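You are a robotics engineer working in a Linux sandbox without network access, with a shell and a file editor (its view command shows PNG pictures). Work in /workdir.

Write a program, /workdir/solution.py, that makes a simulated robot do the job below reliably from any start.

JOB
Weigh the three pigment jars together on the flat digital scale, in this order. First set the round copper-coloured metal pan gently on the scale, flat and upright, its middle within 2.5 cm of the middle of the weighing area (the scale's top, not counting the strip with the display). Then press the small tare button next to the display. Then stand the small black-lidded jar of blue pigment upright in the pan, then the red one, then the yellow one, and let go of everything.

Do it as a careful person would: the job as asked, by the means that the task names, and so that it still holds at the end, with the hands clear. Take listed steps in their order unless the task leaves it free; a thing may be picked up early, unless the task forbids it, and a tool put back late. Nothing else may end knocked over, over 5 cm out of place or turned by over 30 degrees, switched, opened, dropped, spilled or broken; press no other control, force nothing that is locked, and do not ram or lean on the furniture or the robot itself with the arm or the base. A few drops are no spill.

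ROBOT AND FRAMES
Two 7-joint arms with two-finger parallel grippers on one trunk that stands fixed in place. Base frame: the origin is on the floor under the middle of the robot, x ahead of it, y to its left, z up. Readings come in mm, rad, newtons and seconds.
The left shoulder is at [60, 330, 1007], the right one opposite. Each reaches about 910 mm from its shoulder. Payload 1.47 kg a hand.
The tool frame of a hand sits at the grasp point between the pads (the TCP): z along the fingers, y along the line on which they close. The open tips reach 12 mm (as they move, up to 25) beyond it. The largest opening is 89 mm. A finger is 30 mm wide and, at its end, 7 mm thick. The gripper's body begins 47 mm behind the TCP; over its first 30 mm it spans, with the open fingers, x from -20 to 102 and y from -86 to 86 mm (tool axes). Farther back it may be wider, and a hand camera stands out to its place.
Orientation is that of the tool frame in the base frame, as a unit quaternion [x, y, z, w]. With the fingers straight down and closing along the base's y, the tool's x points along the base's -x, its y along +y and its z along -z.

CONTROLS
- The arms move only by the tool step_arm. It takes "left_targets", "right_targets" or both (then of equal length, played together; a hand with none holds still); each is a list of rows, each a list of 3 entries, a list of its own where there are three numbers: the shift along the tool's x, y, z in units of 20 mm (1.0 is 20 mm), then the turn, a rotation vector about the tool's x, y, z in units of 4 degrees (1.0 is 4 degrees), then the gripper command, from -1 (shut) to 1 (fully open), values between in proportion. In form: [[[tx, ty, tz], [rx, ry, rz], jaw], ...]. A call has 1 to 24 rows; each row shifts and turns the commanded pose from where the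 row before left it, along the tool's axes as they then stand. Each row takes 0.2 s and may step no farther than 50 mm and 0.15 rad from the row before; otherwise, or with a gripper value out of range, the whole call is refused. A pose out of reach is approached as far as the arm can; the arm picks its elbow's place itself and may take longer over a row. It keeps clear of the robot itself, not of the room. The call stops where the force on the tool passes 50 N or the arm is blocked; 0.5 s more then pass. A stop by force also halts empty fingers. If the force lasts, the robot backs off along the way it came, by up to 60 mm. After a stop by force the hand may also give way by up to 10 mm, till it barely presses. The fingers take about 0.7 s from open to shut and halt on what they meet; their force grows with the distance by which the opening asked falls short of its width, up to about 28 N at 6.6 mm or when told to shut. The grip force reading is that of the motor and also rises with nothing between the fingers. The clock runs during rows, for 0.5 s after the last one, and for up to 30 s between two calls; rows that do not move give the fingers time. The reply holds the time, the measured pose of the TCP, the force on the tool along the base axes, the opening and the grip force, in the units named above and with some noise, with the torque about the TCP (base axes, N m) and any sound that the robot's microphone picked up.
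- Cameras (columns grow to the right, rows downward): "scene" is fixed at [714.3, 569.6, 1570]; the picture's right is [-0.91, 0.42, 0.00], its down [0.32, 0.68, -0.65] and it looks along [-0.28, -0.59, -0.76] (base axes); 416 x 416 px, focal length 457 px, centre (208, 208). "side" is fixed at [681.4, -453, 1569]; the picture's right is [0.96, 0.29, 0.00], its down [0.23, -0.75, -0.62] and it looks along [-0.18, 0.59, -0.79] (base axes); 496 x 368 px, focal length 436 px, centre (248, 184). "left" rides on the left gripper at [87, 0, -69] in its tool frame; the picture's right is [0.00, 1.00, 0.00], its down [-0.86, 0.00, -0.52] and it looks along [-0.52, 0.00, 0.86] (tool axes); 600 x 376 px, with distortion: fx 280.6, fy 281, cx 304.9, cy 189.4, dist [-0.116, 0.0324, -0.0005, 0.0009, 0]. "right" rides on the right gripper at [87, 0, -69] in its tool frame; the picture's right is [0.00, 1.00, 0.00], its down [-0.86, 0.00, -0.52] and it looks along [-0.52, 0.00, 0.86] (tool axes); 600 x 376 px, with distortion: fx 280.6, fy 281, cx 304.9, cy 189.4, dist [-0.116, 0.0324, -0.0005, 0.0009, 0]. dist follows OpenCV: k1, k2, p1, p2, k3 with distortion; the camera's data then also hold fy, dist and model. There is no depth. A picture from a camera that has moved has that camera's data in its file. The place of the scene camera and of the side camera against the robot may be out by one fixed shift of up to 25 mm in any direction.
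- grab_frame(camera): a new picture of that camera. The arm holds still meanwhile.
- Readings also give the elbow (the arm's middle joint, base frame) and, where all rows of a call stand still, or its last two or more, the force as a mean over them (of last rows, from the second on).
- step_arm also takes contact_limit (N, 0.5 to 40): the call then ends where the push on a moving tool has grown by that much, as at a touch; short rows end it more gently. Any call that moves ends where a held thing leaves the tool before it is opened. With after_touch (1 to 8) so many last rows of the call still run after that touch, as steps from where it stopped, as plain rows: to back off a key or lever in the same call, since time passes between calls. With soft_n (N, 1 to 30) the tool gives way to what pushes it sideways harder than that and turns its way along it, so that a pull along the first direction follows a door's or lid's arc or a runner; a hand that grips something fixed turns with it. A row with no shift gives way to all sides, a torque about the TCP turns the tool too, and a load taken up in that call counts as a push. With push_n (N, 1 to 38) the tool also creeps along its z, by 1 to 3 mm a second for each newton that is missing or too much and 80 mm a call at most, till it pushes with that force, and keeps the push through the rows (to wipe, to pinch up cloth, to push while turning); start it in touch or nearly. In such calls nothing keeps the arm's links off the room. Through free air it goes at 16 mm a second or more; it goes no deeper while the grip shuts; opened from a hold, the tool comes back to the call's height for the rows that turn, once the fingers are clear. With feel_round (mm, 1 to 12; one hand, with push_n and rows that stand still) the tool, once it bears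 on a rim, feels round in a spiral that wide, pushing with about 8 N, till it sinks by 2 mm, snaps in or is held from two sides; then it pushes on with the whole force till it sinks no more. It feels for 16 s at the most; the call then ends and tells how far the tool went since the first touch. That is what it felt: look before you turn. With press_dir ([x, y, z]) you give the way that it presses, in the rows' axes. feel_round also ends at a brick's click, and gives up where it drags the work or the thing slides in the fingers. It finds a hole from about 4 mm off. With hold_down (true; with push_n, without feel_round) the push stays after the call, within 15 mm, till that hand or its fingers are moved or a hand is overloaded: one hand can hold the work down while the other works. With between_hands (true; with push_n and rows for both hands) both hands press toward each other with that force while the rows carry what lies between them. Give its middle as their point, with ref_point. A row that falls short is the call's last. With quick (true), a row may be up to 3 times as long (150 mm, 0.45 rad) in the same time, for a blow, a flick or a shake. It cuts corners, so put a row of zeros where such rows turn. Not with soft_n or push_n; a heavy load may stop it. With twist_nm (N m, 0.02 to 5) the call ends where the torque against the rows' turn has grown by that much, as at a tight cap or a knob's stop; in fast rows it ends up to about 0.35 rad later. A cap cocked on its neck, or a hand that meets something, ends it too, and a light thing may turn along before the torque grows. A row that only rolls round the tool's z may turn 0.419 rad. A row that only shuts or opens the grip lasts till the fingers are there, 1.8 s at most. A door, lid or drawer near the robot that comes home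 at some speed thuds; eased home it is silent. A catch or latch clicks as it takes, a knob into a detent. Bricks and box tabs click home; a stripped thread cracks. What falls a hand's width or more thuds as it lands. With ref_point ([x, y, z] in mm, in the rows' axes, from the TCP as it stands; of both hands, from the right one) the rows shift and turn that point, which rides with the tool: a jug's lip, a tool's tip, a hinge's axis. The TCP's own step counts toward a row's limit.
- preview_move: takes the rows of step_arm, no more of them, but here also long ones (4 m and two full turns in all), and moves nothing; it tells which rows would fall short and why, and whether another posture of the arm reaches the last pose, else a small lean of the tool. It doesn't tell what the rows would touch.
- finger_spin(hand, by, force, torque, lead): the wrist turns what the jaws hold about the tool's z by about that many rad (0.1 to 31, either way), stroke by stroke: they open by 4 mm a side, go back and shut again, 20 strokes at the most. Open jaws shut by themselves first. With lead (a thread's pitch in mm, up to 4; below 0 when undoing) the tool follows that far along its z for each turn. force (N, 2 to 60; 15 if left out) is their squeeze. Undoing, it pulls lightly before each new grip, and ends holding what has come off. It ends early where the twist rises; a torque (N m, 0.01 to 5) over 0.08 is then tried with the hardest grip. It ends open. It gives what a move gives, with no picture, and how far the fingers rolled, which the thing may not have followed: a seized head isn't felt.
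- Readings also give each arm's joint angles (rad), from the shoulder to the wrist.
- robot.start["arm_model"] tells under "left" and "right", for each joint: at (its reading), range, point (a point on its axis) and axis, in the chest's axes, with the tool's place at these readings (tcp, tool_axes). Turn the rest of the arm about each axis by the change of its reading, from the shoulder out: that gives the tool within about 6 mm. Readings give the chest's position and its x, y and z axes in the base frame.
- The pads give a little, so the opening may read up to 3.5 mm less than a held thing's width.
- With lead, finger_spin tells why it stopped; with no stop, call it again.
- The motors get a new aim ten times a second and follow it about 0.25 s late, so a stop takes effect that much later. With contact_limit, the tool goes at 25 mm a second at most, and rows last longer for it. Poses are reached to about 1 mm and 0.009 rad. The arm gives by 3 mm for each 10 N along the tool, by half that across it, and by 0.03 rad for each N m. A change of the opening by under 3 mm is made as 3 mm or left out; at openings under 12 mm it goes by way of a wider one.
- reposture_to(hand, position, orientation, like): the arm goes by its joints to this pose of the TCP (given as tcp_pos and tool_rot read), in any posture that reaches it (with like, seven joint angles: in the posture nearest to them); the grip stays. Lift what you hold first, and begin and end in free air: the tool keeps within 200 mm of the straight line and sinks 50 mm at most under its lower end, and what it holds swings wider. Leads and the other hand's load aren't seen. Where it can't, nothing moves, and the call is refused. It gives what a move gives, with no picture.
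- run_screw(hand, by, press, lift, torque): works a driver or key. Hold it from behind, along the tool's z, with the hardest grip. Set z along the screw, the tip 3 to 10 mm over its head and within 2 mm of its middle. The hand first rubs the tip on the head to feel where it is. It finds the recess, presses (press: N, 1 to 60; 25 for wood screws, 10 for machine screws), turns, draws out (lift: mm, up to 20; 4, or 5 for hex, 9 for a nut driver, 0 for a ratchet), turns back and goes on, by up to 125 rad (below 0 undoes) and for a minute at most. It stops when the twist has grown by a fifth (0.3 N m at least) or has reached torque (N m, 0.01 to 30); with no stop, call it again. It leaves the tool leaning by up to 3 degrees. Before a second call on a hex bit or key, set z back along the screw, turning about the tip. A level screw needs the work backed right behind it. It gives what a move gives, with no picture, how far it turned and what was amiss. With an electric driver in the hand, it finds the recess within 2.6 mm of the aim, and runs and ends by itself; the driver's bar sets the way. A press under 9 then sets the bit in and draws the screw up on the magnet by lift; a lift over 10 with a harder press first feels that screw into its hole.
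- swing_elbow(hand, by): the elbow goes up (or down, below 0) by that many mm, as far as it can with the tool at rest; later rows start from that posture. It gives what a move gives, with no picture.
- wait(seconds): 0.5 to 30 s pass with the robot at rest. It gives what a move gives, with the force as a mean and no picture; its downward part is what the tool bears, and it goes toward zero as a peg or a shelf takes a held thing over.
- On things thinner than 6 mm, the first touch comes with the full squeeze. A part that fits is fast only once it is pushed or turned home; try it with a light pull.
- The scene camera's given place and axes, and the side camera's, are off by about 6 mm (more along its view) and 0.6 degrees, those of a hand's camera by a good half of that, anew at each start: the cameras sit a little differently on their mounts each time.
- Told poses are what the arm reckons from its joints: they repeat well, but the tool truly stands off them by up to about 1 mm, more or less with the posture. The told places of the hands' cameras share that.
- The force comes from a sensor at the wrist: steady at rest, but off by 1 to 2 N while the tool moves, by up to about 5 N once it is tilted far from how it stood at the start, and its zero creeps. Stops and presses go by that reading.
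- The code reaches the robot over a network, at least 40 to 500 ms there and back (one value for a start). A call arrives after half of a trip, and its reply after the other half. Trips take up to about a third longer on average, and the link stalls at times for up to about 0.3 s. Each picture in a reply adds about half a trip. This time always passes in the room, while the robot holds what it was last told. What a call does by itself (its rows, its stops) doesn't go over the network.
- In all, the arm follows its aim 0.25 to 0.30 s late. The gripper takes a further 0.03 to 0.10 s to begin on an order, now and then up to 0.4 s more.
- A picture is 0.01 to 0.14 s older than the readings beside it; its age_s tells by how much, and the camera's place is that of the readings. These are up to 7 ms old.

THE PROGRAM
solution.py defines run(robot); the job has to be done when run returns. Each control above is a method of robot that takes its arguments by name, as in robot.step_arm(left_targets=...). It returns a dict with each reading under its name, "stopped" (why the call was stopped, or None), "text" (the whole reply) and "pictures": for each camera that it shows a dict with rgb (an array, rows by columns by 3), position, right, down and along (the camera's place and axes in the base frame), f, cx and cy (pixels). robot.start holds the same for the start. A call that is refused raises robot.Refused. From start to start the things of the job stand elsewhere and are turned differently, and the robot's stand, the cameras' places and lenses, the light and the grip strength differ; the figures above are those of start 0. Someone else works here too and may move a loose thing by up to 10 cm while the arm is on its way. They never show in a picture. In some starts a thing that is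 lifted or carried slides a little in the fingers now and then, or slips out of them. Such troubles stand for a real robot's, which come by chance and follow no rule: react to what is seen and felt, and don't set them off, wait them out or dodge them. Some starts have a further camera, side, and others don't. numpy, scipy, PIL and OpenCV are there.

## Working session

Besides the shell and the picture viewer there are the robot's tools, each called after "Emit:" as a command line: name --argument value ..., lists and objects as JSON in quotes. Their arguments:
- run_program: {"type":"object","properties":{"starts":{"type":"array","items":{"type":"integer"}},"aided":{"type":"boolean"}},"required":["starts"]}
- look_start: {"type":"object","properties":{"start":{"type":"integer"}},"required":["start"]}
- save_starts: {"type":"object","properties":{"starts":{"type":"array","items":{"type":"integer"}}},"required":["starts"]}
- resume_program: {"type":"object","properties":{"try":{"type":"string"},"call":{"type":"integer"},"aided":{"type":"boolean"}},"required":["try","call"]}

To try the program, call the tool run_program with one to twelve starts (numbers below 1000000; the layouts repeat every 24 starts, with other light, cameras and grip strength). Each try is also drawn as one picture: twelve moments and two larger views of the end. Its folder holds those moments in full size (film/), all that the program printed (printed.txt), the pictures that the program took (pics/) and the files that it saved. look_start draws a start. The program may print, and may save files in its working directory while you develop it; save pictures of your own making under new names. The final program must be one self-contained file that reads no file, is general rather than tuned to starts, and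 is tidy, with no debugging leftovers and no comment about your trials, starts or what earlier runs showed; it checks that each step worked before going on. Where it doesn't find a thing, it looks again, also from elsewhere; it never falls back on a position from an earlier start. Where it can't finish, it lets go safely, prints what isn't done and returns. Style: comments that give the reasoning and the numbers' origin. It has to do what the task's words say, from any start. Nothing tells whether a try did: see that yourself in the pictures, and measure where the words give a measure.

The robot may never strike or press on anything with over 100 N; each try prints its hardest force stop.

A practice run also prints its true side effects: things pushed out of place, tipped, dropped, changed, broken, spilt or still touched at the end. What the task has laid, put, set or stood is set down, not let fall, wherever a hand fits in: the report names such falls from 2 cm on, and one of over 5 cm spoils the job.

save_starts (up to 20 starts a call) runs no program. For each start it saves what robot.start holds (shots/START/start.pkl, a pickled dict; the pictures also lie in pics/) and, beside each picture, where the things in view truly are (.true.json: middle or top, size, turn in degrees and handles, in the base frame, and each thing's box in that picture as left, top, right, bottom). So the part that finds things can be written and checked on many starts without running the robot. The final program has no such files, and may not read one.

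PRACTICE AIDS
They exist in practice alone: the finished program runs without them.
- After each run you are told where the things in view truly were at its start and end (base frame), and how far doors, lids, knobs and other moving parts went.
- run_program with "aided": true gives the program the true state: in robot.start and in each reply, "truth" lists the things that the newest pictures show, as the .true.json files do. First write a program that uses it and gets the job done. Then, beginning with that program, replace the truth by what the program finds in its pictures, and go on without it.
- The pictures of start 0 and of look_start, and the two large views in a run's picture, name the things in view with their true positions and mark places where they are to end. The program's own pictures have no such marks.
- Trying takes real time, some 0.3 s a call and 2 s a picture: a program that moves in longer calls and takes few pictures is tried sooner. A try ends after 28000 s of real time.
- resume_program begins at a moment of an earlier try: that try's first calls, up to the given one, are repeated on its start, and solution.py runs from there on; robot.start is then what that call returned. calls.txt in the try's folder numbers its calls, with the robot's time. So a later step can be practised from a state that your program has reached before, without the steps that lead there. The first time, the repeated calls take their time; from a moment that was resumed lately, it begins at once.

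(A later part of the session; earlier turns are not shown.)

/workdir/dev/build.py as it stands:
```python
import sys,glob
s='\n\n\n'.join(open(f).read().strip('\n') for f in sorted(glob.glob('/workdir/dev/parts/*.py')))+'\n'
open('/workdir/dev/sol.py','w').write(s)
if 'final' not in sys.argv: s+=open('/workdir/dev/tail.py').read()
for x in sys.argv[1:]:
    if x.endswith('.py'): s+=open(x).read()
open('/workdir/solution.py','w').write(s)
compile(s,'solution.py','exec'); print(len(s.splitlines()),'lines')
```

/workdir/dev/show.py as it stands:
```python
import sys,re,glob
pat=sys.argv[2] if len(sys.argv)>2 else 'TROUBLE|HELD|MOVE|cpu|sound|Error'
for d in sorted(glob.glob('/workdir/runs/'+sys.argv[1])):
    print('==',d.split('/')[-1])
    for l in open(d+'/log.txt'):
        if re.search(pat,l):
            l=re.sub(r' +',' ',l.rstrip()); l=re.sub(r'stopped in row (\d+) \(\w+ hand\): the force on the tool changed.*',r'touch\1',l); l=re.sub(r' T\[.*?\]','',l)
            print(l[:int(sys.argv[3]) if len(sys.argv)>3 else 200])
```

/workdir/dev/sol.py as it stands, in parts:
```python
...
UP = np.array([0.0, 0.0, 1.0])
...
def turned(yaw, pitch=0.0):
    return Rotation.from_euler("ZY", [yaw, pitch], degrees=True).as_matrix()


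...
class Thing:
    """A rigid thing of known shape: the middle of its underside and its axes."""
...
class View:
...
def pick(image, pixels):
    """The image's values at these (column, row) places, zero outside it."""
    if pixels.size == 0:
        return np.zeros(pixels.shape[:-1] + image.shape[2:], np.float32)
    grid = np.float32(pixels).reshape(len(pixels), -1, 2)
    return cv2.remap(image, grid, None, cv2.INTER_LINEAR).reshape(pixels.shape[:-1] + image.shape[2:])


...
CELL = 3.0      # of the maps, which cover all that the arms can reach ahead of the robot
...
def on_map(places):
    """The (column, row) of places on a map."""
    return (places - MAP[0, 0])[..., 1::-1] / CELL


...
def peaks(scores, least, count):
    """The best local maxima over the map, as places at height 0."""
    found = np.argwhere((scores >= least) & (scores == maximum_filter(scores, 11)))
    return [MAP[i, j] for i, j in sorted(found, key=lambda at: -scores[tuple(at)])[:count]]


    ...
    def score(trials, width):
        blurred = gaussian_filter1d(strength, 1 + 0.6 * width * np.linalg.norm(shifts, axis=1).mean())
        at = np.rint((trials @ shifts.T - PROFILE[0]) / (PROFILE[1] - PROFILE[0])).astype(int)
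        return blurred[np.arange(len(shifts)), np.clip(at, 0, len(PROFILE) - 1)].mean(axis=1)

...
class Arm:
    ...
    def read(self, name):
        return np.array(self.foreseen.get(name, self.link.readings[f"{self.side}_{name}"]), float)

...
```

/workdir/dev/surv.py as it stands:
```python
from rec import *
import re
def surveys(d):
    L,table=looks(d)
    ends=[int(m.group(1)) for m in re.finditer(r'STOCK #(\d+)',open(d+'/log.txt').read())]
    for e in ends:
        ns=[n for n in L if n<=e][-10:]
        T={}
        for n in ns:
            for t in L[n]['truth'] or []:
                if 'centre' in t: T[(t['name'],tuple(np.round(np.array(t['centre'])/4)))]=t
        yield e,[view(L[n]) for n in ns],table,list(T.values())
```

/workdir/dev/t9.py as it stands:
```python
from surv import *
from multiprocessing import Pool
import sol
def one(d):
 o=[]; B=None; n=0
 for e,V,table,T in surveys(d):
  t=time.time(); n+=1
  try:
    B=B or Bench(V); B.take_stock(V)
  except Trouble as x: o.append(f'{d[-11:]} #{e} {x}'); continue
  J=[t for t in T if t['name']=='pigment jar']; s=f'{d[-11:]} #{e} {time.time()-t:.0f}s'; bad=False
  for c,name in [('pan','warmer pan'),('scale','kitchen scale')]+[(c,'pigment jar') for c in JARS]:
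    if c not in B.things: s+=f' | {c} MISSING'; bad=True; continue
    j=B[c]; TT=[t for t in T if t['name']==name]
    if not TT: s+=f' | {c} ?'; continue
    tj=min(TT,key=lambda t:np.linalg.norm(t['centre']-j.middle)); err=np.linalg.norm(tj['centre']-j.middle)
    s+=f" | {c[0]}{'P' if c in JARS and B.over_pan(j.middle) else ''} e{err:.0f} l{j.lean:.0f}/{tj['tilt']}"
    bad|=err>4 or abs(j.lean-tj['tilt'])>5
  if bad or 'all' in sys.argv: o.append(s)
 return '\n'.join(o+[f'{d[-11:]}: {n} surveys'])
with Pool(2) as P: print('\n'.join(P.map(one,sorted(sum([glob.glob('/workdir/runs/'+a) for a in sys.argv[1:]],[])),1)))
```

View /workdir/dev/a.png

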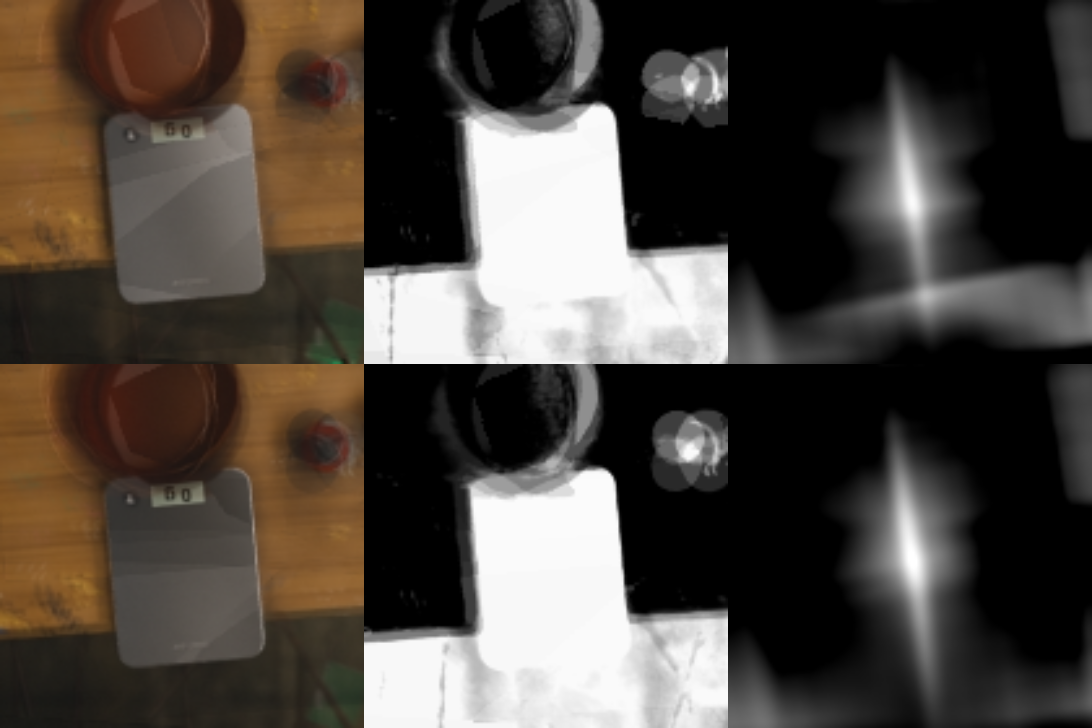

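```bash
cd /workdir/dev; cat > ed.py <<'E'
def sub(p,a,b):
    p='/workdir/dev/'+(p if '.' in p else [f for f in __import__('glob').glob('parts/*.py',root_dir='/workdir/dev') if f.startswith('parts/'+p)][0])
    s=open(p).read(); assert s.count(a)==1,(p,a,s.count(a)); open(p,'w').write(s.replace(a,b))
E
python3 - <<'E'
from ed import sub
sub('2','''def peaks(scores, least, count):
    """The best local maxima over the map, as places at height 0."""
    found = np.argwhere((scores >= least) & (scores == maximum_filter(scores, 11)))''','''def peaks(scores, least, count, apart=15.0):
    """The best local maxima over the map, at least so far apart, as places at height 0."""
    found = np.argwhere((scores >= least) & (scores == maximum_filter(scores, 2 * int(apart / CELL) + 1)))''')
sub('2','''    best = np.argmax([score.max() for score in scores])
    # The outline is the same both ways round; the display's and button's edges decide.
    guesses = [Thing("scale", place + table * UP, turned(yaws[best] + half))
               for place in peaks(scores[best], 0.4, 1) for half in (0, 180)]
''','''    best_yaws = np.float32(yaws[np.argmax(scores, axis=0)])
    # The bowl is grey too, and the outline is the same both ways round: the edges decide.
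    guesses = [Thing("scale", place + table * UP, turned(pick(best_yaws, on_map(place[None]))[0] + half))
               for place in peaks(np.max(scores, axis=0), 0.3, 3, apart=60) for half in (0, 180)]
''')
E
python3 build.py; time python3 t9.py '015_*' '013_*' | grep -v "surveys$"
```

```text
1645 lines
/015_start4 #186 15s | p e2 l0/0 | s e3 l0/0 | bP e2 l0/0 | rP e2 l0/0 | yP e9 l90/90
real	3m11.594s
user	5m25.820s
sys	0m1.128s
```

Emit:
run_program --starts '[100,101,102,103,104,105,106,107,108,109,110,111]'

```text
start 100: the program ran to its end; ended at 270 s after 140 calls; force stops 0; side effects: none; picture: runs/016_start100/film.png
truly, at the start (base frame, mm): warmer pan middle [364.0, -225.0, 810.0], turned 106.0 degrees; kitchen scale pan top [668.0, -224.0, 798.0], turned -90.0 degrees; kitchen scale tare button middle [564.0, -279.0, 799.0], slid to -0.0 (shut 0.0, open 2.0); pigment jar middle [456.0, -16.0, 816.0], turned 71.0 degrees; warmer pan top [364.0, -225.0, 786.0], turned 106.0 degrees; pigment jar middle [660.0, -61.0, 816.0], turned 121.0 degrees; pigment jar middle [700.0, 187.0, 816.0], turned -66.0 degrees; flat brush middle [359.0, 106.0, 892.0], turned -69.0 degrees; round brush middle [368.0, 115.0, 887.0], turned -68.0 degrees; flat brush middle [346.0, 111.0, 878.0], turned -71.0 degrees; mixing bowl middle [450.0, -494.0, 806.0], turned 90.0 degrees; brush tin middle [350.0, 131.0, 842.0], turned 90.0 degrees; kitchen scale middle [650.0, -224.0, 789.0], turned -90.0 degrees; paint tube middle [681.0, -564.0, 792.0], turned -177.0 degrees; paint tube middle [686.0, -634.0, 792.0], turned 177.0 degrees
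truly, at the end (base frame, mm): warmer pan middle [669.0, -224.0, 828.0], turned 85.0 degrees; kitchen scale pan top [668.0, -224.0, 798.0], turned -90.0 degrees; kitchen scale tare button middle [564.0, -279.0, 799.0], slid to -0.0 (shut 0.0, open 2.0); pigment jar middle [710.0, -219.0, 840.0], turned -9.0 degrees; warmer pan top [669.0, -224.0, 804.0], turned 85.0 degrees; pigment jar middle [657.0, -262.0, 840.0], turned 120.0 degrees; pigment jar middle [645.0, -192.0, 840.0], turned -66.0 degrees; mixing bowl middle [450.0, -494.0, 806.0], turned 90.0 degrees; round brush middle [368.0, 115.0, 887.0], turned -68.0 degrees; paint tube middle [681.0, -564.0, 792.0], turned -177.0 degrees
truly, parts that move: kitchen scale tare button slides from 0 (shut) to 2 (open) mm: -0 at the start, -0 to 2 on the way, -0 at the end
All done.

start 101: the program ran to its end; ended at 337 s after 167 calls; force stops 0; side effects: none; picture: runs/016_start101/film.png
truly, at the start (base frame, mm): warmer pan middle [377.0, -144.0, 810.0], turned 16.0 degrees; kitchen scale pan top [712.0, -150.0, 798.0], turned -90.0 degrees; kitchen scale tare button middle [608.0, -205.0, 799.0], slid to -0.0 (shut 0.0, open 2.0); pigment jar middle [690.0, 125.0, 816.0], turned -174.0 degrees; warmer pan top [377.0, -144.0, 786.0], turned 16.0 degrees; pigment jar middle [811.0, 73.0, 816.0], turned 110.0 degrees; pigment jar middle [687.0, 267.0, 816.0], turned 166.0 degrees; flat brush middle [403.0, 180.0, 892.0], turned -69.0 degrees; round brush middle [411.0, 189.0, 887.0], turned -68.0 degrees; flat brush middle [390.0, 185.0, 878.0], turned -71.0 degrees; brush tin middle [394.0, 205.0, 842.0], turned 90.0 degrees; mixing bowl middle [494.0, -420.0, 806.0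], turned 90.0 degrees; kitchen scale middle [694.0, -150.0, 789.0], turned -90.0 degrees
truly, at the end (base frame, mm): warmer pan middle [713.0, -150.0, 828.0], turned 10.0 degrees; kitchen scale pan top [712.0, -150.0, 798.0], turned -90.0 degrees; kitchen scale tare button middle [608.0, -205.0, 799.0], slid to -0.0 (shut 0.0, open 2.0); pigment jar middle [752.0, -141.0, 840.0], turned 166.0 degrees; warmer pan top [713.0, -150.0, 804.0], turned 10.0 degrees; pigment jar middle [702.0, -190.0, 840.0], turned 160.0 degrees; pigment jar middle [684.0, -121.0, 840.0], turned -134.0 degrees; mixing bowl middle [494.0, -420.0, 806.0], turned 90.0 degrees; round brush middle [411.0, 189.0, 887.0], turned -68.0 degrees; flat brush middle [403.0, 180.0, 892.0], turned -69.0 degrees; flat brush middle [390.0, 185.0, 878.0], turned -71.0 degrees; brush tin middle [394.0, 205.0, 842.0], turned 90.0 degrees
truly, parts that move: kitchen scale tare button slides from 0 (shut) to 2 (open) mm: -0 at the start, -0 to 2 on the way, -0 at the end
While setting the pan on the scale: the pan is not where it was expected.
All done.

start 102: the program ran to its end; ended at 403 s after 191 calls; force stops 0; side effects: none; picture: runs/016_start102/film.png
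truly, at the start (base frame, mm): warmer pan middle [295.0, -53.0, 810.0], turned 95.0 degrees; kitchen scale pan top [668.0, -188.0, 798.0], turned -90.0 degrees; kitchen scale tare button middle [564.0, -243.0, 799.0], slid to -0.0 (shut 0.0, open 2.0); pigment jar middle [365.0, -223.0, 816.0], turned -95.0 degrees; warmer pan top [295.0, -53.0, 786.0], turned 95.0 degrees; pigment jar middle [599.0, 205.0, 816.0], turned 139.0 degrees; pigment jar middle [441.0, 29.0, 816.0], turned 2.0 degrees; flat brush middle [359.0, 142.0, 892.0], turned -69.0 degrees; round brush middle [367.0, 151.0, 887.0], turned -68.0 degrees; flat brush middle [346.0, 147.0, 878.0], turned -71.0 degrees; mixing bowl middle [450.0, -458.0, 806.0], turned 90.0 degrees; brush tin middle [350.0, 167.0, 842.0], turned 90.0 degrees; kitchen scale middle [650.0, -188.0, 789.0], turned -90.0 degrees; paint tube middle [681.0, -528.0, 792.0], turned -177.0 degrees; paint tube middle [686.0, -598.0, 792.0], turned 177.0 degrees; paint taboret middle [527.0, -220.0, 432.0], turned -86.0 degrees
truly, at the end (base frame, mm): warmer pan middle [670.0, -188.0, 828.0], turned 84.0 degrees; kitchen scale pan top [668.0, -188.0, 798.0], turned -90.0 degrees; kitchen scale tare button middle [564.0, -243.0, 799.0], slid to -0.0 (shut 0.0, open 2.0); pigment jar middle [711.0, -179.0, 840.0], turned -95.0 degrees; warmer pan top [670.0, -188.0, 804.0], turned 84.0 degrees; pigment jar middle [643.0, -158.0, 840.0], turned 179.0 degrees; pigment jar middle [658.0, -226.0, 840.0], turned -18.0 degrees; mixing bowl middle [450.0, -458.0, 806.0], turned 90.0 degrees; round brush middle [367.0, 151.0, 887.0], turned -68.0 degrees; flat brush middle [359.0, 142.0, 892.0], turned -69.0 degrees; flat brush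 middle [346.0, 147.0, 878.0], turned -71.0 degrees; paint tube middle [681.0, -528.0, 792.0], turned -177.0 degrees; brush tin middle [350.0, 167.0, 842.0], turned 90.0 degrees
truly, parts that move: kitchen scale tare button slides from 0 (shut) to 2 (open) mm: -0 at the start, -0 to 2 on the way, -0 at the end
While setting the pan on the scale: the pan is not where it was expected.
While setting the pan on the scale: the right hand ended 9 mm off its aim (stopped in row 5 (right hand): the held thing left the tool; the commanded pose is now the measured one).
All done.

start 103: the program ran to its end; ended at 265 s after 128 calls; force stops 0; side effects: none; picture: runs/016_start103/film.png
truly, at the start (base frame, mm): warmer pan middle [408.0, 1.0, 810.0], turned -67.0 degrees; kitchen scale pan top [668.0, 34.0, 798.0], turned -90.0 degrees; kitchen scale tare button middle [564.0, -21.0, 799.0], slid to -0.0 (shut 0.0, open 2.0); pigment jar middle [638.0, 171.0, 816.0], turned -6.0 degrees; warmer pan top [408.0, 1.0, 786.0], turned -67.0 degrees; pigment jar middle [552.0, 310.0, 816.0], turned 114.0 degrees; pigment jar middle [350.0, 197.0, 816.0], turned -92.0 degrees; flat brush middle [359.0, 364.0, 892.0], turned -69.0 degrees; round brush middle [368.0, 373.0, 887.0], turned -68.0 degrees; flat brush middle [346.0, 369.0, 878.0], turned -71.0 degrees; mixing bowl middle [450.0, -236.0, 806.0], turned 90.0 degrees; brush tin middle [350.0, 389.0, 842.0], turned 90.0 degrees; kitchen scale middle [650.0, 34.0, 789.0], turned -90.0 degrees; paint tube middle [681.0, -306.0, 792.0], turned -177.0 degrees; paint tube middle [686.0, -376.0, 792.0], turned 177.0 degrees
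truly, at the end (base frame, mm): warmer pan middle [669.0, 28.0, 828.0], turned -71.0 degrees; kitchen scale pan top [668.0, 34.0, 798.0], turned -90.0 degrees; kitchen scale tare button middle [564.0, -21.0, 799.0], slid to -0.0 (shut 0.0, open 2.0); pigment jar middle [665.0, 68.0, 840.0], turned -15.0 degrees; warmer pan top [669.0, 28.0, 804.0], turned -71.0 degrees; pigment jar middle [639.0, 2.0, 840.0], turned 115.0 degrees; pigment jar middle [707.0, 16.0, 840.0], turned 147.0 degrees; flat brush middle [359.0, 364.0, 892.0], turned -69.0 degrees; round brush middle [368.0, 373.0, 887.0], turned -68.0 degrees; flat brush middle [346.0, 369.0, 878.0], turned -71.0 degrees; brush tin middle [350.0, 389.0, 842.0], turned 90.0 degrees; mixing bowl middle [450.0, -236.0, 806.0], turned 90.0 degrees
truly, parts that move: kitchen scale tare button slides from 0 (shut) to 2 (open) mm: -0 at the start, -0 to 2 on the way, -0 at the end
All done.

start 104: the program ran to its end; ended at 276 s after 130 calls; force stops 0; side effects: none; picture: runs/016_start104/film.png
truly, at the start (base frame, mm): warmer pan middle [339.0, -174.0, 810.0], turned 168.0 degrees; kitchen scale pan top [668.0, -108.0, 798.0], turned -90.0 degrees; kitchen scale tare button middle [564.0, -163.0, 799.0], slid to -0.0 (shut 0.0, open 2.0); pigment jar middle [636.0, 154.0, 816.0], turned -99.0 degrees; warmer pan top [339.0, -174.0, 786.0], turned 168.0 degrees; pigment jar middle [654.0, 305.0, 816.0], turned -117.0 degrees; pigment jar middle [564.0, 255.0, 816.0], turned -76.0 degrees; flat brush middle [359.0, 222.0, 892.0], turned -69.0 degrees; round brush middle [367.0, 231.0, 887.0], turned -68.0 degrees; flat brush middle [346.0, 227.0, 878.0], turned -71.0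 degrees; brush tin middle [350.0, 247.0, 842.0], turned 90.0 degrees; mixing bowl middle [450.0, -378.0, 806.0], turned 90.0 degrees; kitchen scale middle [650.0, -108.0, 789.0], turned -90.0 degrees
truly, at the end (base frame, mm): warmer pan middle [669.0, -109.0, 828.0], turned 145.0 degrees; kitchen scale pan top [668.0, -108.0, 798.0], turned -90.0 degrees; kitchen scale tare button middle [564.0, -163.0, 799.0], slid to -0.0 (shut 0.0, open 2.0); pigment jar middle [709.0, -95.0, 840.0], turned -128.0 degrees; warmer pan top [669.0, -109.0, 804.0], turned 145.0 degrees; pigment jar middle [638.0, -81.0, 840.0], turned -57.0 degrees; pigment jar middle [661.0, -150.0, 840.0], turned -86.0 degrees; round brush middle [367.0, 231.0, 887.0], turned -68.0 degrees; flat brush middle [359.0, 222.0, 892.0], turned -69.0 degrees; mixing bowl middle [450.0, -378.0, 806.0], turned 90.0 degrees; flat brush middle [346.0, 227.0, 878.0], turned -71.0 degrees; brush tin middle [350.0, 247.0, 842.0], turned 90.0 degrees; paint tube middle [681.0, -448.0, 792.0], turned -177.0 degrees; paint tube middle [686.0, -518.0, 792.0], turned 177.0 degrees
truly, parts that move: kitchen scale tare button slides from 0 (shut) to 2 (open) mm: -0 at the start, -0 to 2 on the way, -0 at the end
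All done.

start 105: the program ran to its end; ended at 283 s after 152 calls; force stops 0; side effects: none; picture: runs/016_start105/film.png
truly, at the start (base frame, mm): warmer pan middle [291.0, -107.0, 810.0], turned -91.0 degrees; kitchen scale pan top [668.0, -41.0, 798.0], turned -90.0 degrees; kitchen scale tare button middle [564.0, -96.0, 799.0], slid to -0.0 (shut 0.0, open 2.0); pigment jar middle [508.0, 117.0, 816.0], turned 3.0 degrees; warmer pan top [291.0, -107.0, 786.0], turned -91.0 degrees; pigment jar middle [748.0, 202.0, 816.0], turned -68.0 degrees; pigment jar middle [641.0, 112.0, 816.0], turned -137.0 degrees; flat brush middle [359.0, 289.0, 892.0], turned -69.0 degrees; round brush middle [368.0, 298.0, 887.0], turned -68.0 degrees; flat brush middle [346.0, 294.0, 878.0], turned -71.0 degrees; brush tin middle [350.0, 314.0, 842.0], turned 90.0 degrees; mixing bowl middle [450.0, -311.0, 806.0], turned 90.0 degrees; kitchen scale middle [650.0, -41.0, 789.0], turned -90.0 degrees; paint tube middle [681.0, -381.0, 792.0], turned -177.0 degrees
truly, at the end (base frame, mm): warmer pan middle [669.0, -42.0, 828.0], turned -125.0 degrees; kitchen scale pan top [668.0, -41.0, 798.0], turned -90.0 degrees; kitchen scale tare button middle [564.0, -96.0, 799.0], slid to -0.0 (shut 0.0, open 2.0); pigment jar middle [665.0, -82.0, 840.0], turned 4.0 degrees; warmer pan top [669.0, -42.0, 804.0], turned -125.0 degrees; pigment jar middle [634.0, -17.0, 840.0], turned -68.0 degrees; pigment jar middle [705.0, -24.0, 840.0], turned -178.0 degrees; round brush middle [368.0, 298.0, 887.0], turned -68.0 degrees; flat brush middle [359.0, 289.0, 892.0], turned -69.0 degrees; brush tin middle [350.0, 314.0, 842.0], turned 90.0 degrees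; mixing bowl middle [450.0, -311.0, 806.0], turned 90.0 degrees; paint tube middle [686.0, -451.0, 792.0], turned 177.0 degrees; paint tube middle [681.0, -381.0, 792.0], turned -177.0 degrees
truly, parts that move: kitchen scale tare button slides from 0 (shut) to 2 (open) mm: -0 at the start, -0 to 2 on the way, -0 at the end
While setting the pan on the scale: the pan is not where it was expected.
All done.

start 106: the program ran to its end; ended at 527 s after 220 calls; force stops 0; side effects: none; picture: runs/016_start106/film.png
truly, at the start (base frame, mm): warmer pan middle [350.0, -225.0, 810.0], turned 110.0 degrees; kitchen scale pan top [685.0, -250.0, 798.0], turned -90.0 degrees; kitchen scale tare button middle [581.0, -305.0, 799.0], slid to -0.0 (shut 0.0, open 2.0); pigment jar middle [459.0, -28.0, 816.0], turned -156.0 degrees; warmer pan top [350.0, -225.0, 786.0], turned 110.0 degrees; pigment jar middle [738.0, 131.0, 816.0], turned -11.0 degrees; pigment jar middle [605.0, -54.0, 816.0], turned -63.0 degrees; flat brush middle [376.0, 80.0, 892.0], turned -69.0 degrees; round brush middle [385.0, 89.0, 887.0], turned -68.0 degrees; flat brush middle [363.0, 85.0, 878.0], turned -71.0 degrees; brush tin middle [367.0, 105.0, 842.0], turned 90.0 degrees; mixing bowl middle [467.0, -520.0, 806.0], turned 90.0 degrees; kitchen scale middle [667.0, -250.0, 789.0], turned -90.0 degrees
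truly, at the end (base frame, mm): warmer pan middle [688.0, -248.0, 828.0], turned 105.0 degrees; kitchen scale pan top [685.0, -250.0, 798.0], turned -90.0 degrees; kitchen scale tare button middle [581.0, -305.0, 799.0], slid to -0.0 (shut 0.0, open 2.0); pigment jar middle [428.0, 12.0, 816.0], turned -156.0 degrees; warmer pan top [688.0, -248.0, 804.0], turned 105.0 degrees; pigment jar middle [738.0, 131.0, 816.0], turned -11.0 degrees; pigment jar middle [605.0, -54.0, 816.0], turned -63.0 degrees; mixing bowl middle [467.0, -520.0, 806.0], turned 90.0 degrees
truly, parts that move: kitchen scale tare button slides from 0 (shut) to 2 (open) mm: -0 at the start, -0 to 2 on the way, -0 at the end
While standing the blue jar in the pan: the blue jar is not to be seen.
While standing the blue jar in the pan: the blue jar is not where it was expected.
While standing the blue jar in the pan: no hand can take the blue jar where it has to go.
While standing the blue jar in the pan: no hand can take the blue jar where it has to go.
While standing the blue jar in the pan: no hand can take the blue jar where it has to go.
While standing the blue jar in the pan: no hand can take the blue jar where it has to go.
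While standing the blue jar in the pan: the blue jar is not to be seen.
Not done: standing the blue jar in the pan; standing the red jar in the pan; standing the yellow jar in the pan; checking the result.

start 107: the program ran to its end; ended at 547 s after 248 calls; force stops 0; side effects: none; picture: runs/016_start107/film.png
truly, at the start (base frame, mm): warmer pan middle [324.0, -99.0, 810.0], turned -48.0 degrees; kitchen scale pan top [668.0, -205.0, 798.0], turned -90.0 degrees; kitchen scale tare button middle [564.0, -260.0, 799.0], slid to -0.0 (shut 0.0, open 2.0); pigment jar middle [544.0, -10.0, 816.0], turned -53.0 degrees; warmer pan top [324.0, -99.0, 786.0], turned -48.0 degrees; pigment jar middle [532.0, 227.0, 816.0], turned 117.0 degrees; pigment jar middle [691.0, 142.0, 816.0], turned -7.0 degrees; flat brush middle [359.0, 125.0, 892.0], turned -69.0 degrees; round brush middle [367.0, 134.0, 887.0], turned -68.0 degrees; flat brush middle [346.0, 130.0, 878.0], turned -71.0 degrees; brush tin middle [350.0, 150.0, 842.0], turned 90.0 degrees; mixing bowl middle [450.0, -475.0, 806.0], turned 90.0 degrees; kitchen scale middle [650.0, -205.0, 789.0], turned -90.0 degrees
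truly, at the end (base frame, mm): warmer pan middle [670.0, -205.0, 828.0], turned -58.0 degrees; kitchen scale pan top [668.0, -205.0, 798.0], turned -90.0 degrees; kitchen scale tare button middle [564.0, -260.0, 799.0], slid to -0.0 (shut 0.0, open 2.0); pigment jar middle [711.0, -197.0, 840.0], turned -53.0 degrees; warmer pan top [670.0, -205.0, 804.0], turned -58.0 degrees; pigment jar middle [657.0, -242.0, 840.0], turned 112.0 degrees; pigment jar middle [642.0, -174.0, 840.0], turned -125.0 degrees; mixing bowl middle [450.0, -475.0, 806.0], turned 90.0 degrees; round brush middle [367.0, 134.0, 887.0], turned -68.0 degrees; flat brush middle [359.0, 125.0, 892.0], turned -69.0 degrees; paint tube middle [681.0, -545.0, 792.0], turned -177.0 degrees; flat brush middle [346.0, 130.0, 878.0], turned -71.0 degrees
truly, parts that move: kitchen scale tare button slides from 0 (shut) to 2 (open) mm: -0 at the start, -0 to 2 on the way, -0 at the end
While setting the pan on the scale: the pan is not where it was expected.
While setting the pan on the scale: the pan did not come up with the hand.
While setting the pan on the scale: the pan has slipped out.
All done.

start 108: the program ran to its end; ended at 436 s after 206 calls; force stops 0; side effects: none; picture: runs/016_start108/film.png
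truly, at the start (base frame, mm): warmer pan middle [438.0, -142.0, 810.0], turned 49.0 degrees; kitchen scale pan top [740.0, -150.0, 798.0], turned -90.0 degrees; kitchen scale tare button middle [636.0, -205.0, 799.0], slid to -0.0 (shut 0.0, open 2.0); pigment jar middle [340.0, 72.0, 816.0], turned 19.0 degrees; warmer pan top [438.0, -142.0, 786.0], turned 49.0 degrees; pigment jar middle [576.0, 233.0, 816.0], turned 122.0 degrees; pigment jar middle [679.0, 46.0, 816.0], turned -62.0 degrees; flat brush middle [431.0, 180.0, 892.0], turned -69.0 degrees; mixing bowl middle [522.0, -420.0, 806.0], turned 90.0 degrees; round brush middle [439.0, 189.0, 887.0], turned -68.0 degrees; flat brush middle [418.0, 185.0, 878.0], turned -71.0 degrees; brush tin middle [422.0, 205.0, 842.0], turned 90.0 degrees; paint tube middle [753.0, -490.0, 792.0], turned -177.0 degrees; kitchen scale middle [722.0, -150.0, 789.0], turned -90.0 degrees; paint tube middle [758.0, -560.0, 792.0], turned 177.0 degrees; paint tube middle [800.0, -630.0, 792.0], turned -166.0 degrees
truly, at the end (base frame, mm): warmer pan middle [741.0, -152.0, 828.0], turned 40.0 degrees; kitchen scale pan top [740.0, -150.0, 798.0], turned -90.0 degrees; kitchen scale tare button middle [636.0, -205.0, 799.0], slid to -0.0 (shut 0.0, open 2.0); pigment jar middle [711.0, -121.0, 840.0], turned -10.0 degrees; warmer pan top [741.0, -152.0, 804.0], turned 40.0 degrees; pigment jar middle [730.0, -191.0, 840.0], turned 91.0 degrees; pigment jar middle [781.0, -138.0, 840.0], turned -62.0 degrees; mixing bowl middle [522.0, -420.0, 806.0], turned 90.0 degrees; round brush middle [439.0, 189.0, 887.0], turned -68.0 degrees; flat brush middle [431.0, 180.0, 892.0], turned -69.0 degrees; flat brush middle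 [418.0, 185.0, 878.0], turned -71.0 degrees; brush tin middle [422.0, 205.0, 842.0], turned 90.0 degrees
truly, parts that move: kitchen scale tare button slides from 0 (shut) to 2 (open) mm: -0 at the start, -0 to 2 on the way, -0 at the end
While standing the blue jar in the pan: the blue jar is not where it was expected.
While standing the blue jar in the pan: no hand can take the blue jar where it has to go.
All done.

start 109: the program ran to its end; ended at 791 s after 453 calls; force stops 0; side effects: none; picture: runs/016_start109/film.png
truly, at the start (base frame, mm): warmer pan middle [295.0, 33.0, 810.0], turned 6.0 degrees; kitchen scale pan top [668.0, -14.0, 798.0], turned -90.0 degrees; kitchen scale tare button middle [564.0, -69.0, 799.0], slid to -0.0 (shut 0.0, open 2.0); pigment jar middle [479.0, 189.0, 816.0], turned 25.0 degrees; warmer pan top [295.0, 33.0, 786.0], turned 6.0 degrees; pigment jar middle [668.0, 179.0, 816.0], turned 81.0 degrees; pigment jar middle [568.0, 135.0, 816.0], turned -86.0 degrees; flat brush middle [359.0, 316.0, 892.0], turned -69.0 degrees; round brush middle [368.0, 325.0, 887.0], turned -68.0 degrees; flat brush middle [346.0, 321.0, 878.0], turned -71.0 degrees; brush tin middle [350.0, 341.0, 842.0], turned 90.0 degrees; mixing bowl middle [450.0, -284.0, 806.0], turned 90.0 degrees; kitchen scale middle [650.0, -14.0, 789.0], turned -90.0 degrees
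truly, at the end (base frame, mm): warmer pan middle [627.0, -16.0, 828.0], turned 31.0 degrees; kitchen scale pan top [668.0, -14.0, 798.0], turned -90.0 degrees; kitchen scale tare button middle [564.0, -69.0, 797.0], slid to 2.0 (shut 0.0, open 2.0); pigment jar middle [650.0, -50.0, 840.0], turned 11.0 degrees; warmer pan top [627.0, -16.0, 804.0], turned 31.0 degrees; pigment jar middle [588.0, -17.0, 840.0], turned 116.0 degrees; pigment jar middle [647.0, 19.0, 840.0], turned -106.0 degrees; round brush middle [368.0, 325.0, 887.0], turned -68.0 degrees; flat brush middle [359.0, 316.0, 892.0], turned -69.0 degrees; flat brush middle [346.0, 321.0, 878.0], turned -71.0 degrees; brush tin middle [350.0, 341.0, 842.0], turned 90.0 degrees; mixing bowl middle [450.0, -284.0, 806.0], turned 90.0 degrees; paint tube middle [686.0, -424.0, 792.0], turned 177.0 degrees
truly, parts that move: kitchen scale tare button slides from 0 (shut) to 2 (open) mm: -0 at the start, -0 to 2 on the way, 2 at the end
While standing the yellow jar in the pan: the yellow jar did not meet the ground where it should.
While standing the yellow jar in the pan: the blue jar leaves no room in the pan.
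While standing the blue jar in the pan: the blue jar is not to be seen.
While standing the blue jar in the pan: the scale is not to be seen.
While checking the result: the scale is not where it was expected.
While checking the result: the scale is not where it was expected.
While checking the result: the scale is not where it was expected.
While setting the pan on the scale: no hand can take the pan where it has to go.
While setting the pan on the scale: no hand can take the pan where it has to go.
While setting the pan on the scale: no hand can take the pan where it has to go.
While setting the pan on the scale: no hand can take the pan where it has to go.
While setting the pan on the scale: no hand can take the pan where it has to go.
Not done: setting the pan on the scale; checking the result.

start 110: the program ran to its end; ended at 403 s after 202 calls; force stops 0; side effects: none; picture: runs/016_start110/film.png
truly, at the start (base frame, mm): warmer pan middle [337.0, -175.0, 810.0], turned 8.0 degrees; kitchen scale pan top [711.0, -150.0, 798.0], turned -90.0 degrees; kitchen scale tare button middle [607.0, -205.0, 799.0], slid to -0.0 (shut 0.0, open 2.0); pigment jar middle [316.0, 88.0, 816.0], turned 68.0 degrees; warmer pan top [337.0, -175.0, 786.0], turned 8.0 degrees; pigment jar middle [695.0, 19.0, 816.0], turned -47.0 degrees; pigment jar middle [578.0, 236.0, 816.0], turned 180.0 degrees; flat brush middle [402.0, 180.0, 892.0], turned -69.0 degrees; round brush middle [410.0, 189.0, 887.0], turned -68.0 degrees; flat brush middle [389.0, 185.0, 878.0], turned -71.0 degrees; brush tin middle [393.0, 205.0, 842.0], turned 90.0 degrees; mixing bowl middle [493.0, -420.0, 806.0], turned 90.0 degrees; kitchen scale middle [693.0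, -150.0, 789.0], turned -90.0 degrees
truly, at the end (base frame, mm): warmer pan middle [710.0, -151.0, 828.0], turned -31.0 degrees; kitchen scale pan top [711.0, -150.0, 798.0], turned -90.0 degrees; kitchen scale tare button middle [607.0, -205.0, 799.0], slid to -0.0 (shut 0.0, open 2.0); pigment jar middle [705.0, -181.0, 840.0], turned 59.0 degrees; warmer pan top [710.0, -151.0, 804.0], turned -31.0 degrees; pigment jar middle [748.0, -135.0, 840.0], turned -76.0 degrees; pigment jar middle [687.0, -118.0, 840.0], turned 177.0 degrees; mixing bowl middle [493.0, -420.0, 806.0], turned 90.0 degrees; round brush middle [410.0, 189.0, 887.0], turned -68.0 degrees; flat brush middle [402.0, 180.0, 892.0], turned -69.0 degrees; flat brush middle [389.0, 185.0, 878.0], turned -71.0 degrees; brush tin middle [393.0, 205.0, 842.0], turned 90.0 degrees
truly, parts that move: kitchen scale tare button slides from 0 (shut) to 2 (open) mm: -0 at the start, -0 to 2 on the way, -0 at the end
While standing the blue jar in the pan: the blue jar did not come up with the hand.
All done.

start 111: the program ran to its end; ended at 285 s after 154 calls; force stops 0; side effects: none; picture: runs/016_start111/film.png
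truly, at the start (base frame, mm): warmer pan middle [308.0, -205.0, 810.0], turned -22.0 degrees; kitchen scale pan top [668.0, -180.0, 798.0], turned -90.0 degrees; kitchen scale tare button middle [564.0, -235.0, 799.0], slid to -0.0 (shut 0.0, open 2.0); pigment jar middle [597.0, 91.0, 816.0], turned -66.0 degrees; warmer pan top [308.0, -205.0, 786.0], turned -22.0 degrees; pigment jar middle [622.0, 6.0, 816.0], turned -166.0 degrees; pigment jar middle [565.0, 194.0, 816.0], turned -46.0 degrees; flat brush middle [359.0, 150.0, 892.0], turned -69.0 degrees; round brush middle [368.0, 159.0, 887.0], turned -68.0 degrees; flat brush middle [346.0, 155.0, 878.0], turned -71.0 degrees; brush tin middle [350.0, 175.0, 842.0], turned 90.0 degrees; mixing bowl middle [450.0, -450.0, 806.0], turned 90.0 degrees
truly, at the end (base frame, mm): warmer pan middle [665.0, -179.0, 828.0], turned -5.0 degrees; kitchen scale pan top [668.0, -180.0, 798.0], turned -90.0 degrees; kitchen scale tare button middle [564.0, -235.0, 799.0], slid to -0.0 (shut 0.0, open 2.0); pigment jar middle [707.0, -170.0, 840.0], turned -137.0 degrees; warmer pan top [665.0, -179.0, 804.0], turned -5.0 degrees; pigment jar middle [656.0, -218.0, 840.0], turned -166.0 degrees; pigment jar middle [640.0, -148.0, 840.0], turned -86.0 degrees; mixing bowl middle [450.0, -450.0, 806.0], turned 90.0 degrees; round brush middle [368.0, 159.0, 887.0], turned -68.0 degrees; flat brush middle [359.0, 150.0, 892.0], turned -69.0 degrees; flat brush middle [346.0, 155.0, 878.0], turned -71.0 degrees; paint tube middle [681.0, -520.0, 792.0], turned -177.0 degrees; brush tin middle [350.0, 175.0, 842.0], turned 90.0 degrees
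truly, parts that move: kitchen scale tare button slides from 0 (shut) to 2 (open) mm: -0 at the start, -0 to 2 on the way, -0 at the end
While standing the yellow jar in the pan: the yellow jar is not where it was expected.
All done.
```

```bash
cd /workdir/dev; python3 show.py '016_start109' 'TROUBLE|MOVE|FIT|^   (pan|scale|blue|red|yel)|#|TEXT' 135 | awk '/MOVE red/{p=1} p' | grep -v "step l n[0-9]* \[ *[0-9.]* *-\?[0-9.]* 1[01][0-9][0-9]\.\|step r n[0-9]* \[ *[0-9.]* *-\?[0-9.]* 1[01][0-9][0-9]\." | awk '/MOVE yellow/{q=1} q&&n++<48'
```

```text
 MOVE yellow cost 1.29 right grasp [568.7 135. 829.3 20. 20. 0. ] spot [704.5 5.3 803.3]
 #110 t212 step r n24 [555.5 74.8 941.3 11. 19.2 -0.1] F[-0.3 0. -0.4] gap 88.4 G0.0 q[ 0.1 0.5 0.8 1.7 -0.7 0.9 0.9]
 #111 t214 step r n5 [568.4 135. 893.6 19.8 19.7 0.4] F[ 0. 0. -0.3] gap 88.4 G0.1 q[ 0.3 0.7 0.7 1.5 -0.8 0.9 0.9]
 FIT yellow n2 #112 sup 0.92 at [567.2 134.9 779.3] shift [-1.6 -0.1 0. ] lean 0.0
 #113 t218 step r n15 8 [566.4 134.8 830.9 19.9 20. -0.1] F[-0.2 0.1 0.1] gap 88.4 G0.0 q[ 0.3 0.8 0.6 1.5 -0.9 0.8 1. ]
 FIT yellow n2 #114 sup 0.82 at [567.5 135.2 779.3] shift [0.3 0.3 0. ] lean 0.0
 #115 t219 wait r n0 [566.6 134.7 831.1 19.9 20. -0.1] F[-0.3 -0.1 0.2] gap 88.4 G0.2 q[ 0.3 0.8 0.6 1.5 -0.9 0.8 1. ]
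 #116 t221 step r n2 [566.6 134.6 831.1 19.9 20. 0. ] F[-0.3 0.4 -0.2] gap 54.4 G21.2 q[ 0.3 0.8 0.6 1.5 -0.9 0.8 1. ]
 #117 t223 step r n6 [567.4 134.3 852.9 19.9 20. 0. ] F[ 0. 0.2 -2.2] gap 54.4 G21.9 q[ 0.3 0.8 0.7 1.5 -0.9 0.8 0.9]
 #118 t224 wait r n0 [567.3 134.4 852.6 19.9 20. 0. ] F[-0.2 0.1 -2.1] gap 54.4 G21.3 q[ 0.3 0.8 0.7 1.5 -0.9 0.8 0.9]
 #119 t229 step r n21 [703.4 5.8 973.7 30.6 20. -0.3] F[-0.4 -0.1 -2. ] gap 54.4 G22.1 q[-0. 0.8 0.8 1.2 -0.7 1. 0.2]
 FIT pan n2 #120 sup 0.63 at [667.6 -15.8 797.3] shift [-2.3 0.7 0. ] lean 0.0
 #121 t230 step r n2 [701.6 4.8 973.2 29.9 19.9 -0.3] F[-0.3 -0.4 -2.1] gap 54.4 G21.4 q[-0. 0.8 0.8 1.2 -0.7 1. 0.3]
 #122 t233 step r n23 4.0 [701.1 6.2 926.7 29.8 20. 0.3] F[-0.1 0. -1.8] gap 54.4 G21.6 q[-0. 0.8 0.8 1.3 -0.7 0.9 0.3] touch12
 TROUBLE the yellow jar did not meet the ground where it should
 #123 t234 step r n3 [700.4 6.1 970. 29.9 20.1 0.2] F[ 0. -0.1 -2. ] gap 54.4 G21.6 q[-0. 0.8 0.8 1.2 -0.6 1. 0.3]
 #124 t238 step r n13 [567.6 134.9 991.3 20.1 19.8 0.1] F[-0.1 0.1 -1.9] gap 54.4 G22.1 q[ 0.3 0.6 0.8 1.3 -0.7 1.1 0.8]
 #125 t239 step r n2 [566.4 135. 992.1 19.8 20.1 -0.4] F[-0.3 0.1 -2. ] gap 54.4 G21.2 q[ 0.3 0.6 0.8 1.4 -0.7 1.1 0.8]
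 #126 t244 step r n24 4.0 [565.8 135.3 878.8 20.1 19.9 -0. ] F[-0.4 0. -2.1] gap 54.4 G22.0 q[ 0.3 0.7 0.7 1.5 -0.8 0.8 0.9]
 #127 t247 step r n9 4.0 [566.6 134.5 840.8 20.2 20.5 -0.1] F[-0.7 -0.2 -2.1] gap 54.4 G21.5 q[ 0.3 0.8 0.6 1.5 -0.9 0.8 0.9]
 #128 t250 step r n23 4.0 [566.9 134.6 831. 20. 20.1 0.1] F[-0.4 0. -1.7] gap 54.4 G21.5 q[ 0.3 0.8 0.6 1.5 -0.9 0.7 0.9] touch11
 #129 t251 step r n2 [566.9 134.6 831. 20. 20.1 0.1] F[-0.5 0. -0.4] gap 88.7 G0.1 q[ 0.3 0.8 0.6 1.5 -0.9 0.7 0.9]
 #130 t253 step r n8 [566.4 135.2 896.7 20. 19.8 -0.1] F[-0.3 0.3 -0.6] gap 88.7 G0.1 q[ 0.3 0.7 0.7 1.5 -0.8 0.9 0.9]
 FIT yellow n2 #131 sup 0.91 at [567.4 135.5 779.3] shift [-0.1 0.3 0. ] lean 0.0
 STOCK #154 table 779.3 brushes 5
 scale [650.1 -14.8 779.3] lean 0
 pan [669.3 -16.1 797.3] lean 0
 blue [692.2 -34.7 803.3] lean 0
 red [634.7 6.1 803.3] lean 0
 yellow [568.8 135.4 779.3] lean 0
 TROUBLE the blue jar leaves no room in the pan
 STOCK #174 table 779.3 brushes 7
 scale [650.3 -14.9 779.3] lean 0
 pan [669.2 -16.1 797.3] lean 0
 yellow [568.9 135.4 779.3] lean 0
 red [634.9 6.1 803.3] lean 0
 blue [691. -34.5 803.3] lean 0
 MOVE pan cost 0.53 right grasp [614.5 -81.2 839.3 -40. 0. 8. ] spot [632.3 -14.7 797.3]
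 #176 t332 step r n22 [613.2 -80.4 904.5 -39.8 0.3 8. ] F[ 0.4 0. -0.4] gap 40.0 G0.1 q[-0.4 0.6 1. 1.7 -0.6 1. 1.5]
 FIT pan n2 #177 sup 0.82 at [668.2 -15.1 797.3] shift [-0.9 0.9 0. ] lean 0.0
 #178 t336 step r n16 8 [613.8 -79.7 840.4 -39.7 -0.1 7.9] F[ 0.2 0. -0.3] gap 40.0 G0.1 q[-0.3 0.7 0.9 1.7 -0.7 0.9 1.5]
 FIT pan n2 #179 sup 0.82 at [667.8 -14.4 797.3] shift [-0.4 0.8 0. ] lean 0.0
 #180 t337 wait r n0 [613.9 -79.6 839.9 -39.7 -0.1 7.9] F[ 0.3 -0.2 -0.2] gap 40.0 G0.1 q[-0.3 0.7 0.9 1.7 -0.7 0.9 1.5]
 #181 t338 step r n2 [613.7 -81. 839.4 -39.6 0.3 6.7] F[ 0.1 -3. -0.3] gap 6.5 G21.8 q[-0.3 0.7 0.9 1.7 -0.7 0.9 1.5]
 #182 t341 step r n6 [613.4 -80.1 862.5 -40. -0. 7.8] F[ 0.4 -0.2 -12.2] gap 11.5 G22.2 q[-0.3 0.7 0.9 1.7 -0.6 0.9 1.5]
 #183 t342 wait r n0 [613.4 -80.1 862.5 -40. -0. 7.8] F[ 0.4 0. -12.1] gap 11.5 G21.8 q[-0.3 0.7 0.9 1.7 -0.6 0.9 1.5]
 #184 t343 step r n2 [614.2 -83. 862.7 -35.6 0.2 7.8] F[ 0.5 0.1 -12.2] gap 11.5 G21.7 q[-0.4 0.7 0.9 1.7 -0.6 0.9 1.4]
 #185 t344 step r n2 [614.9 -85.5 862.2 -31.5 -0. 7.6] F[ 0.4 0.1 -11.9] gap 11.5 G22.0 q[-0.4 0.7 1. 1.7 -0.6 1. 1.3]
```

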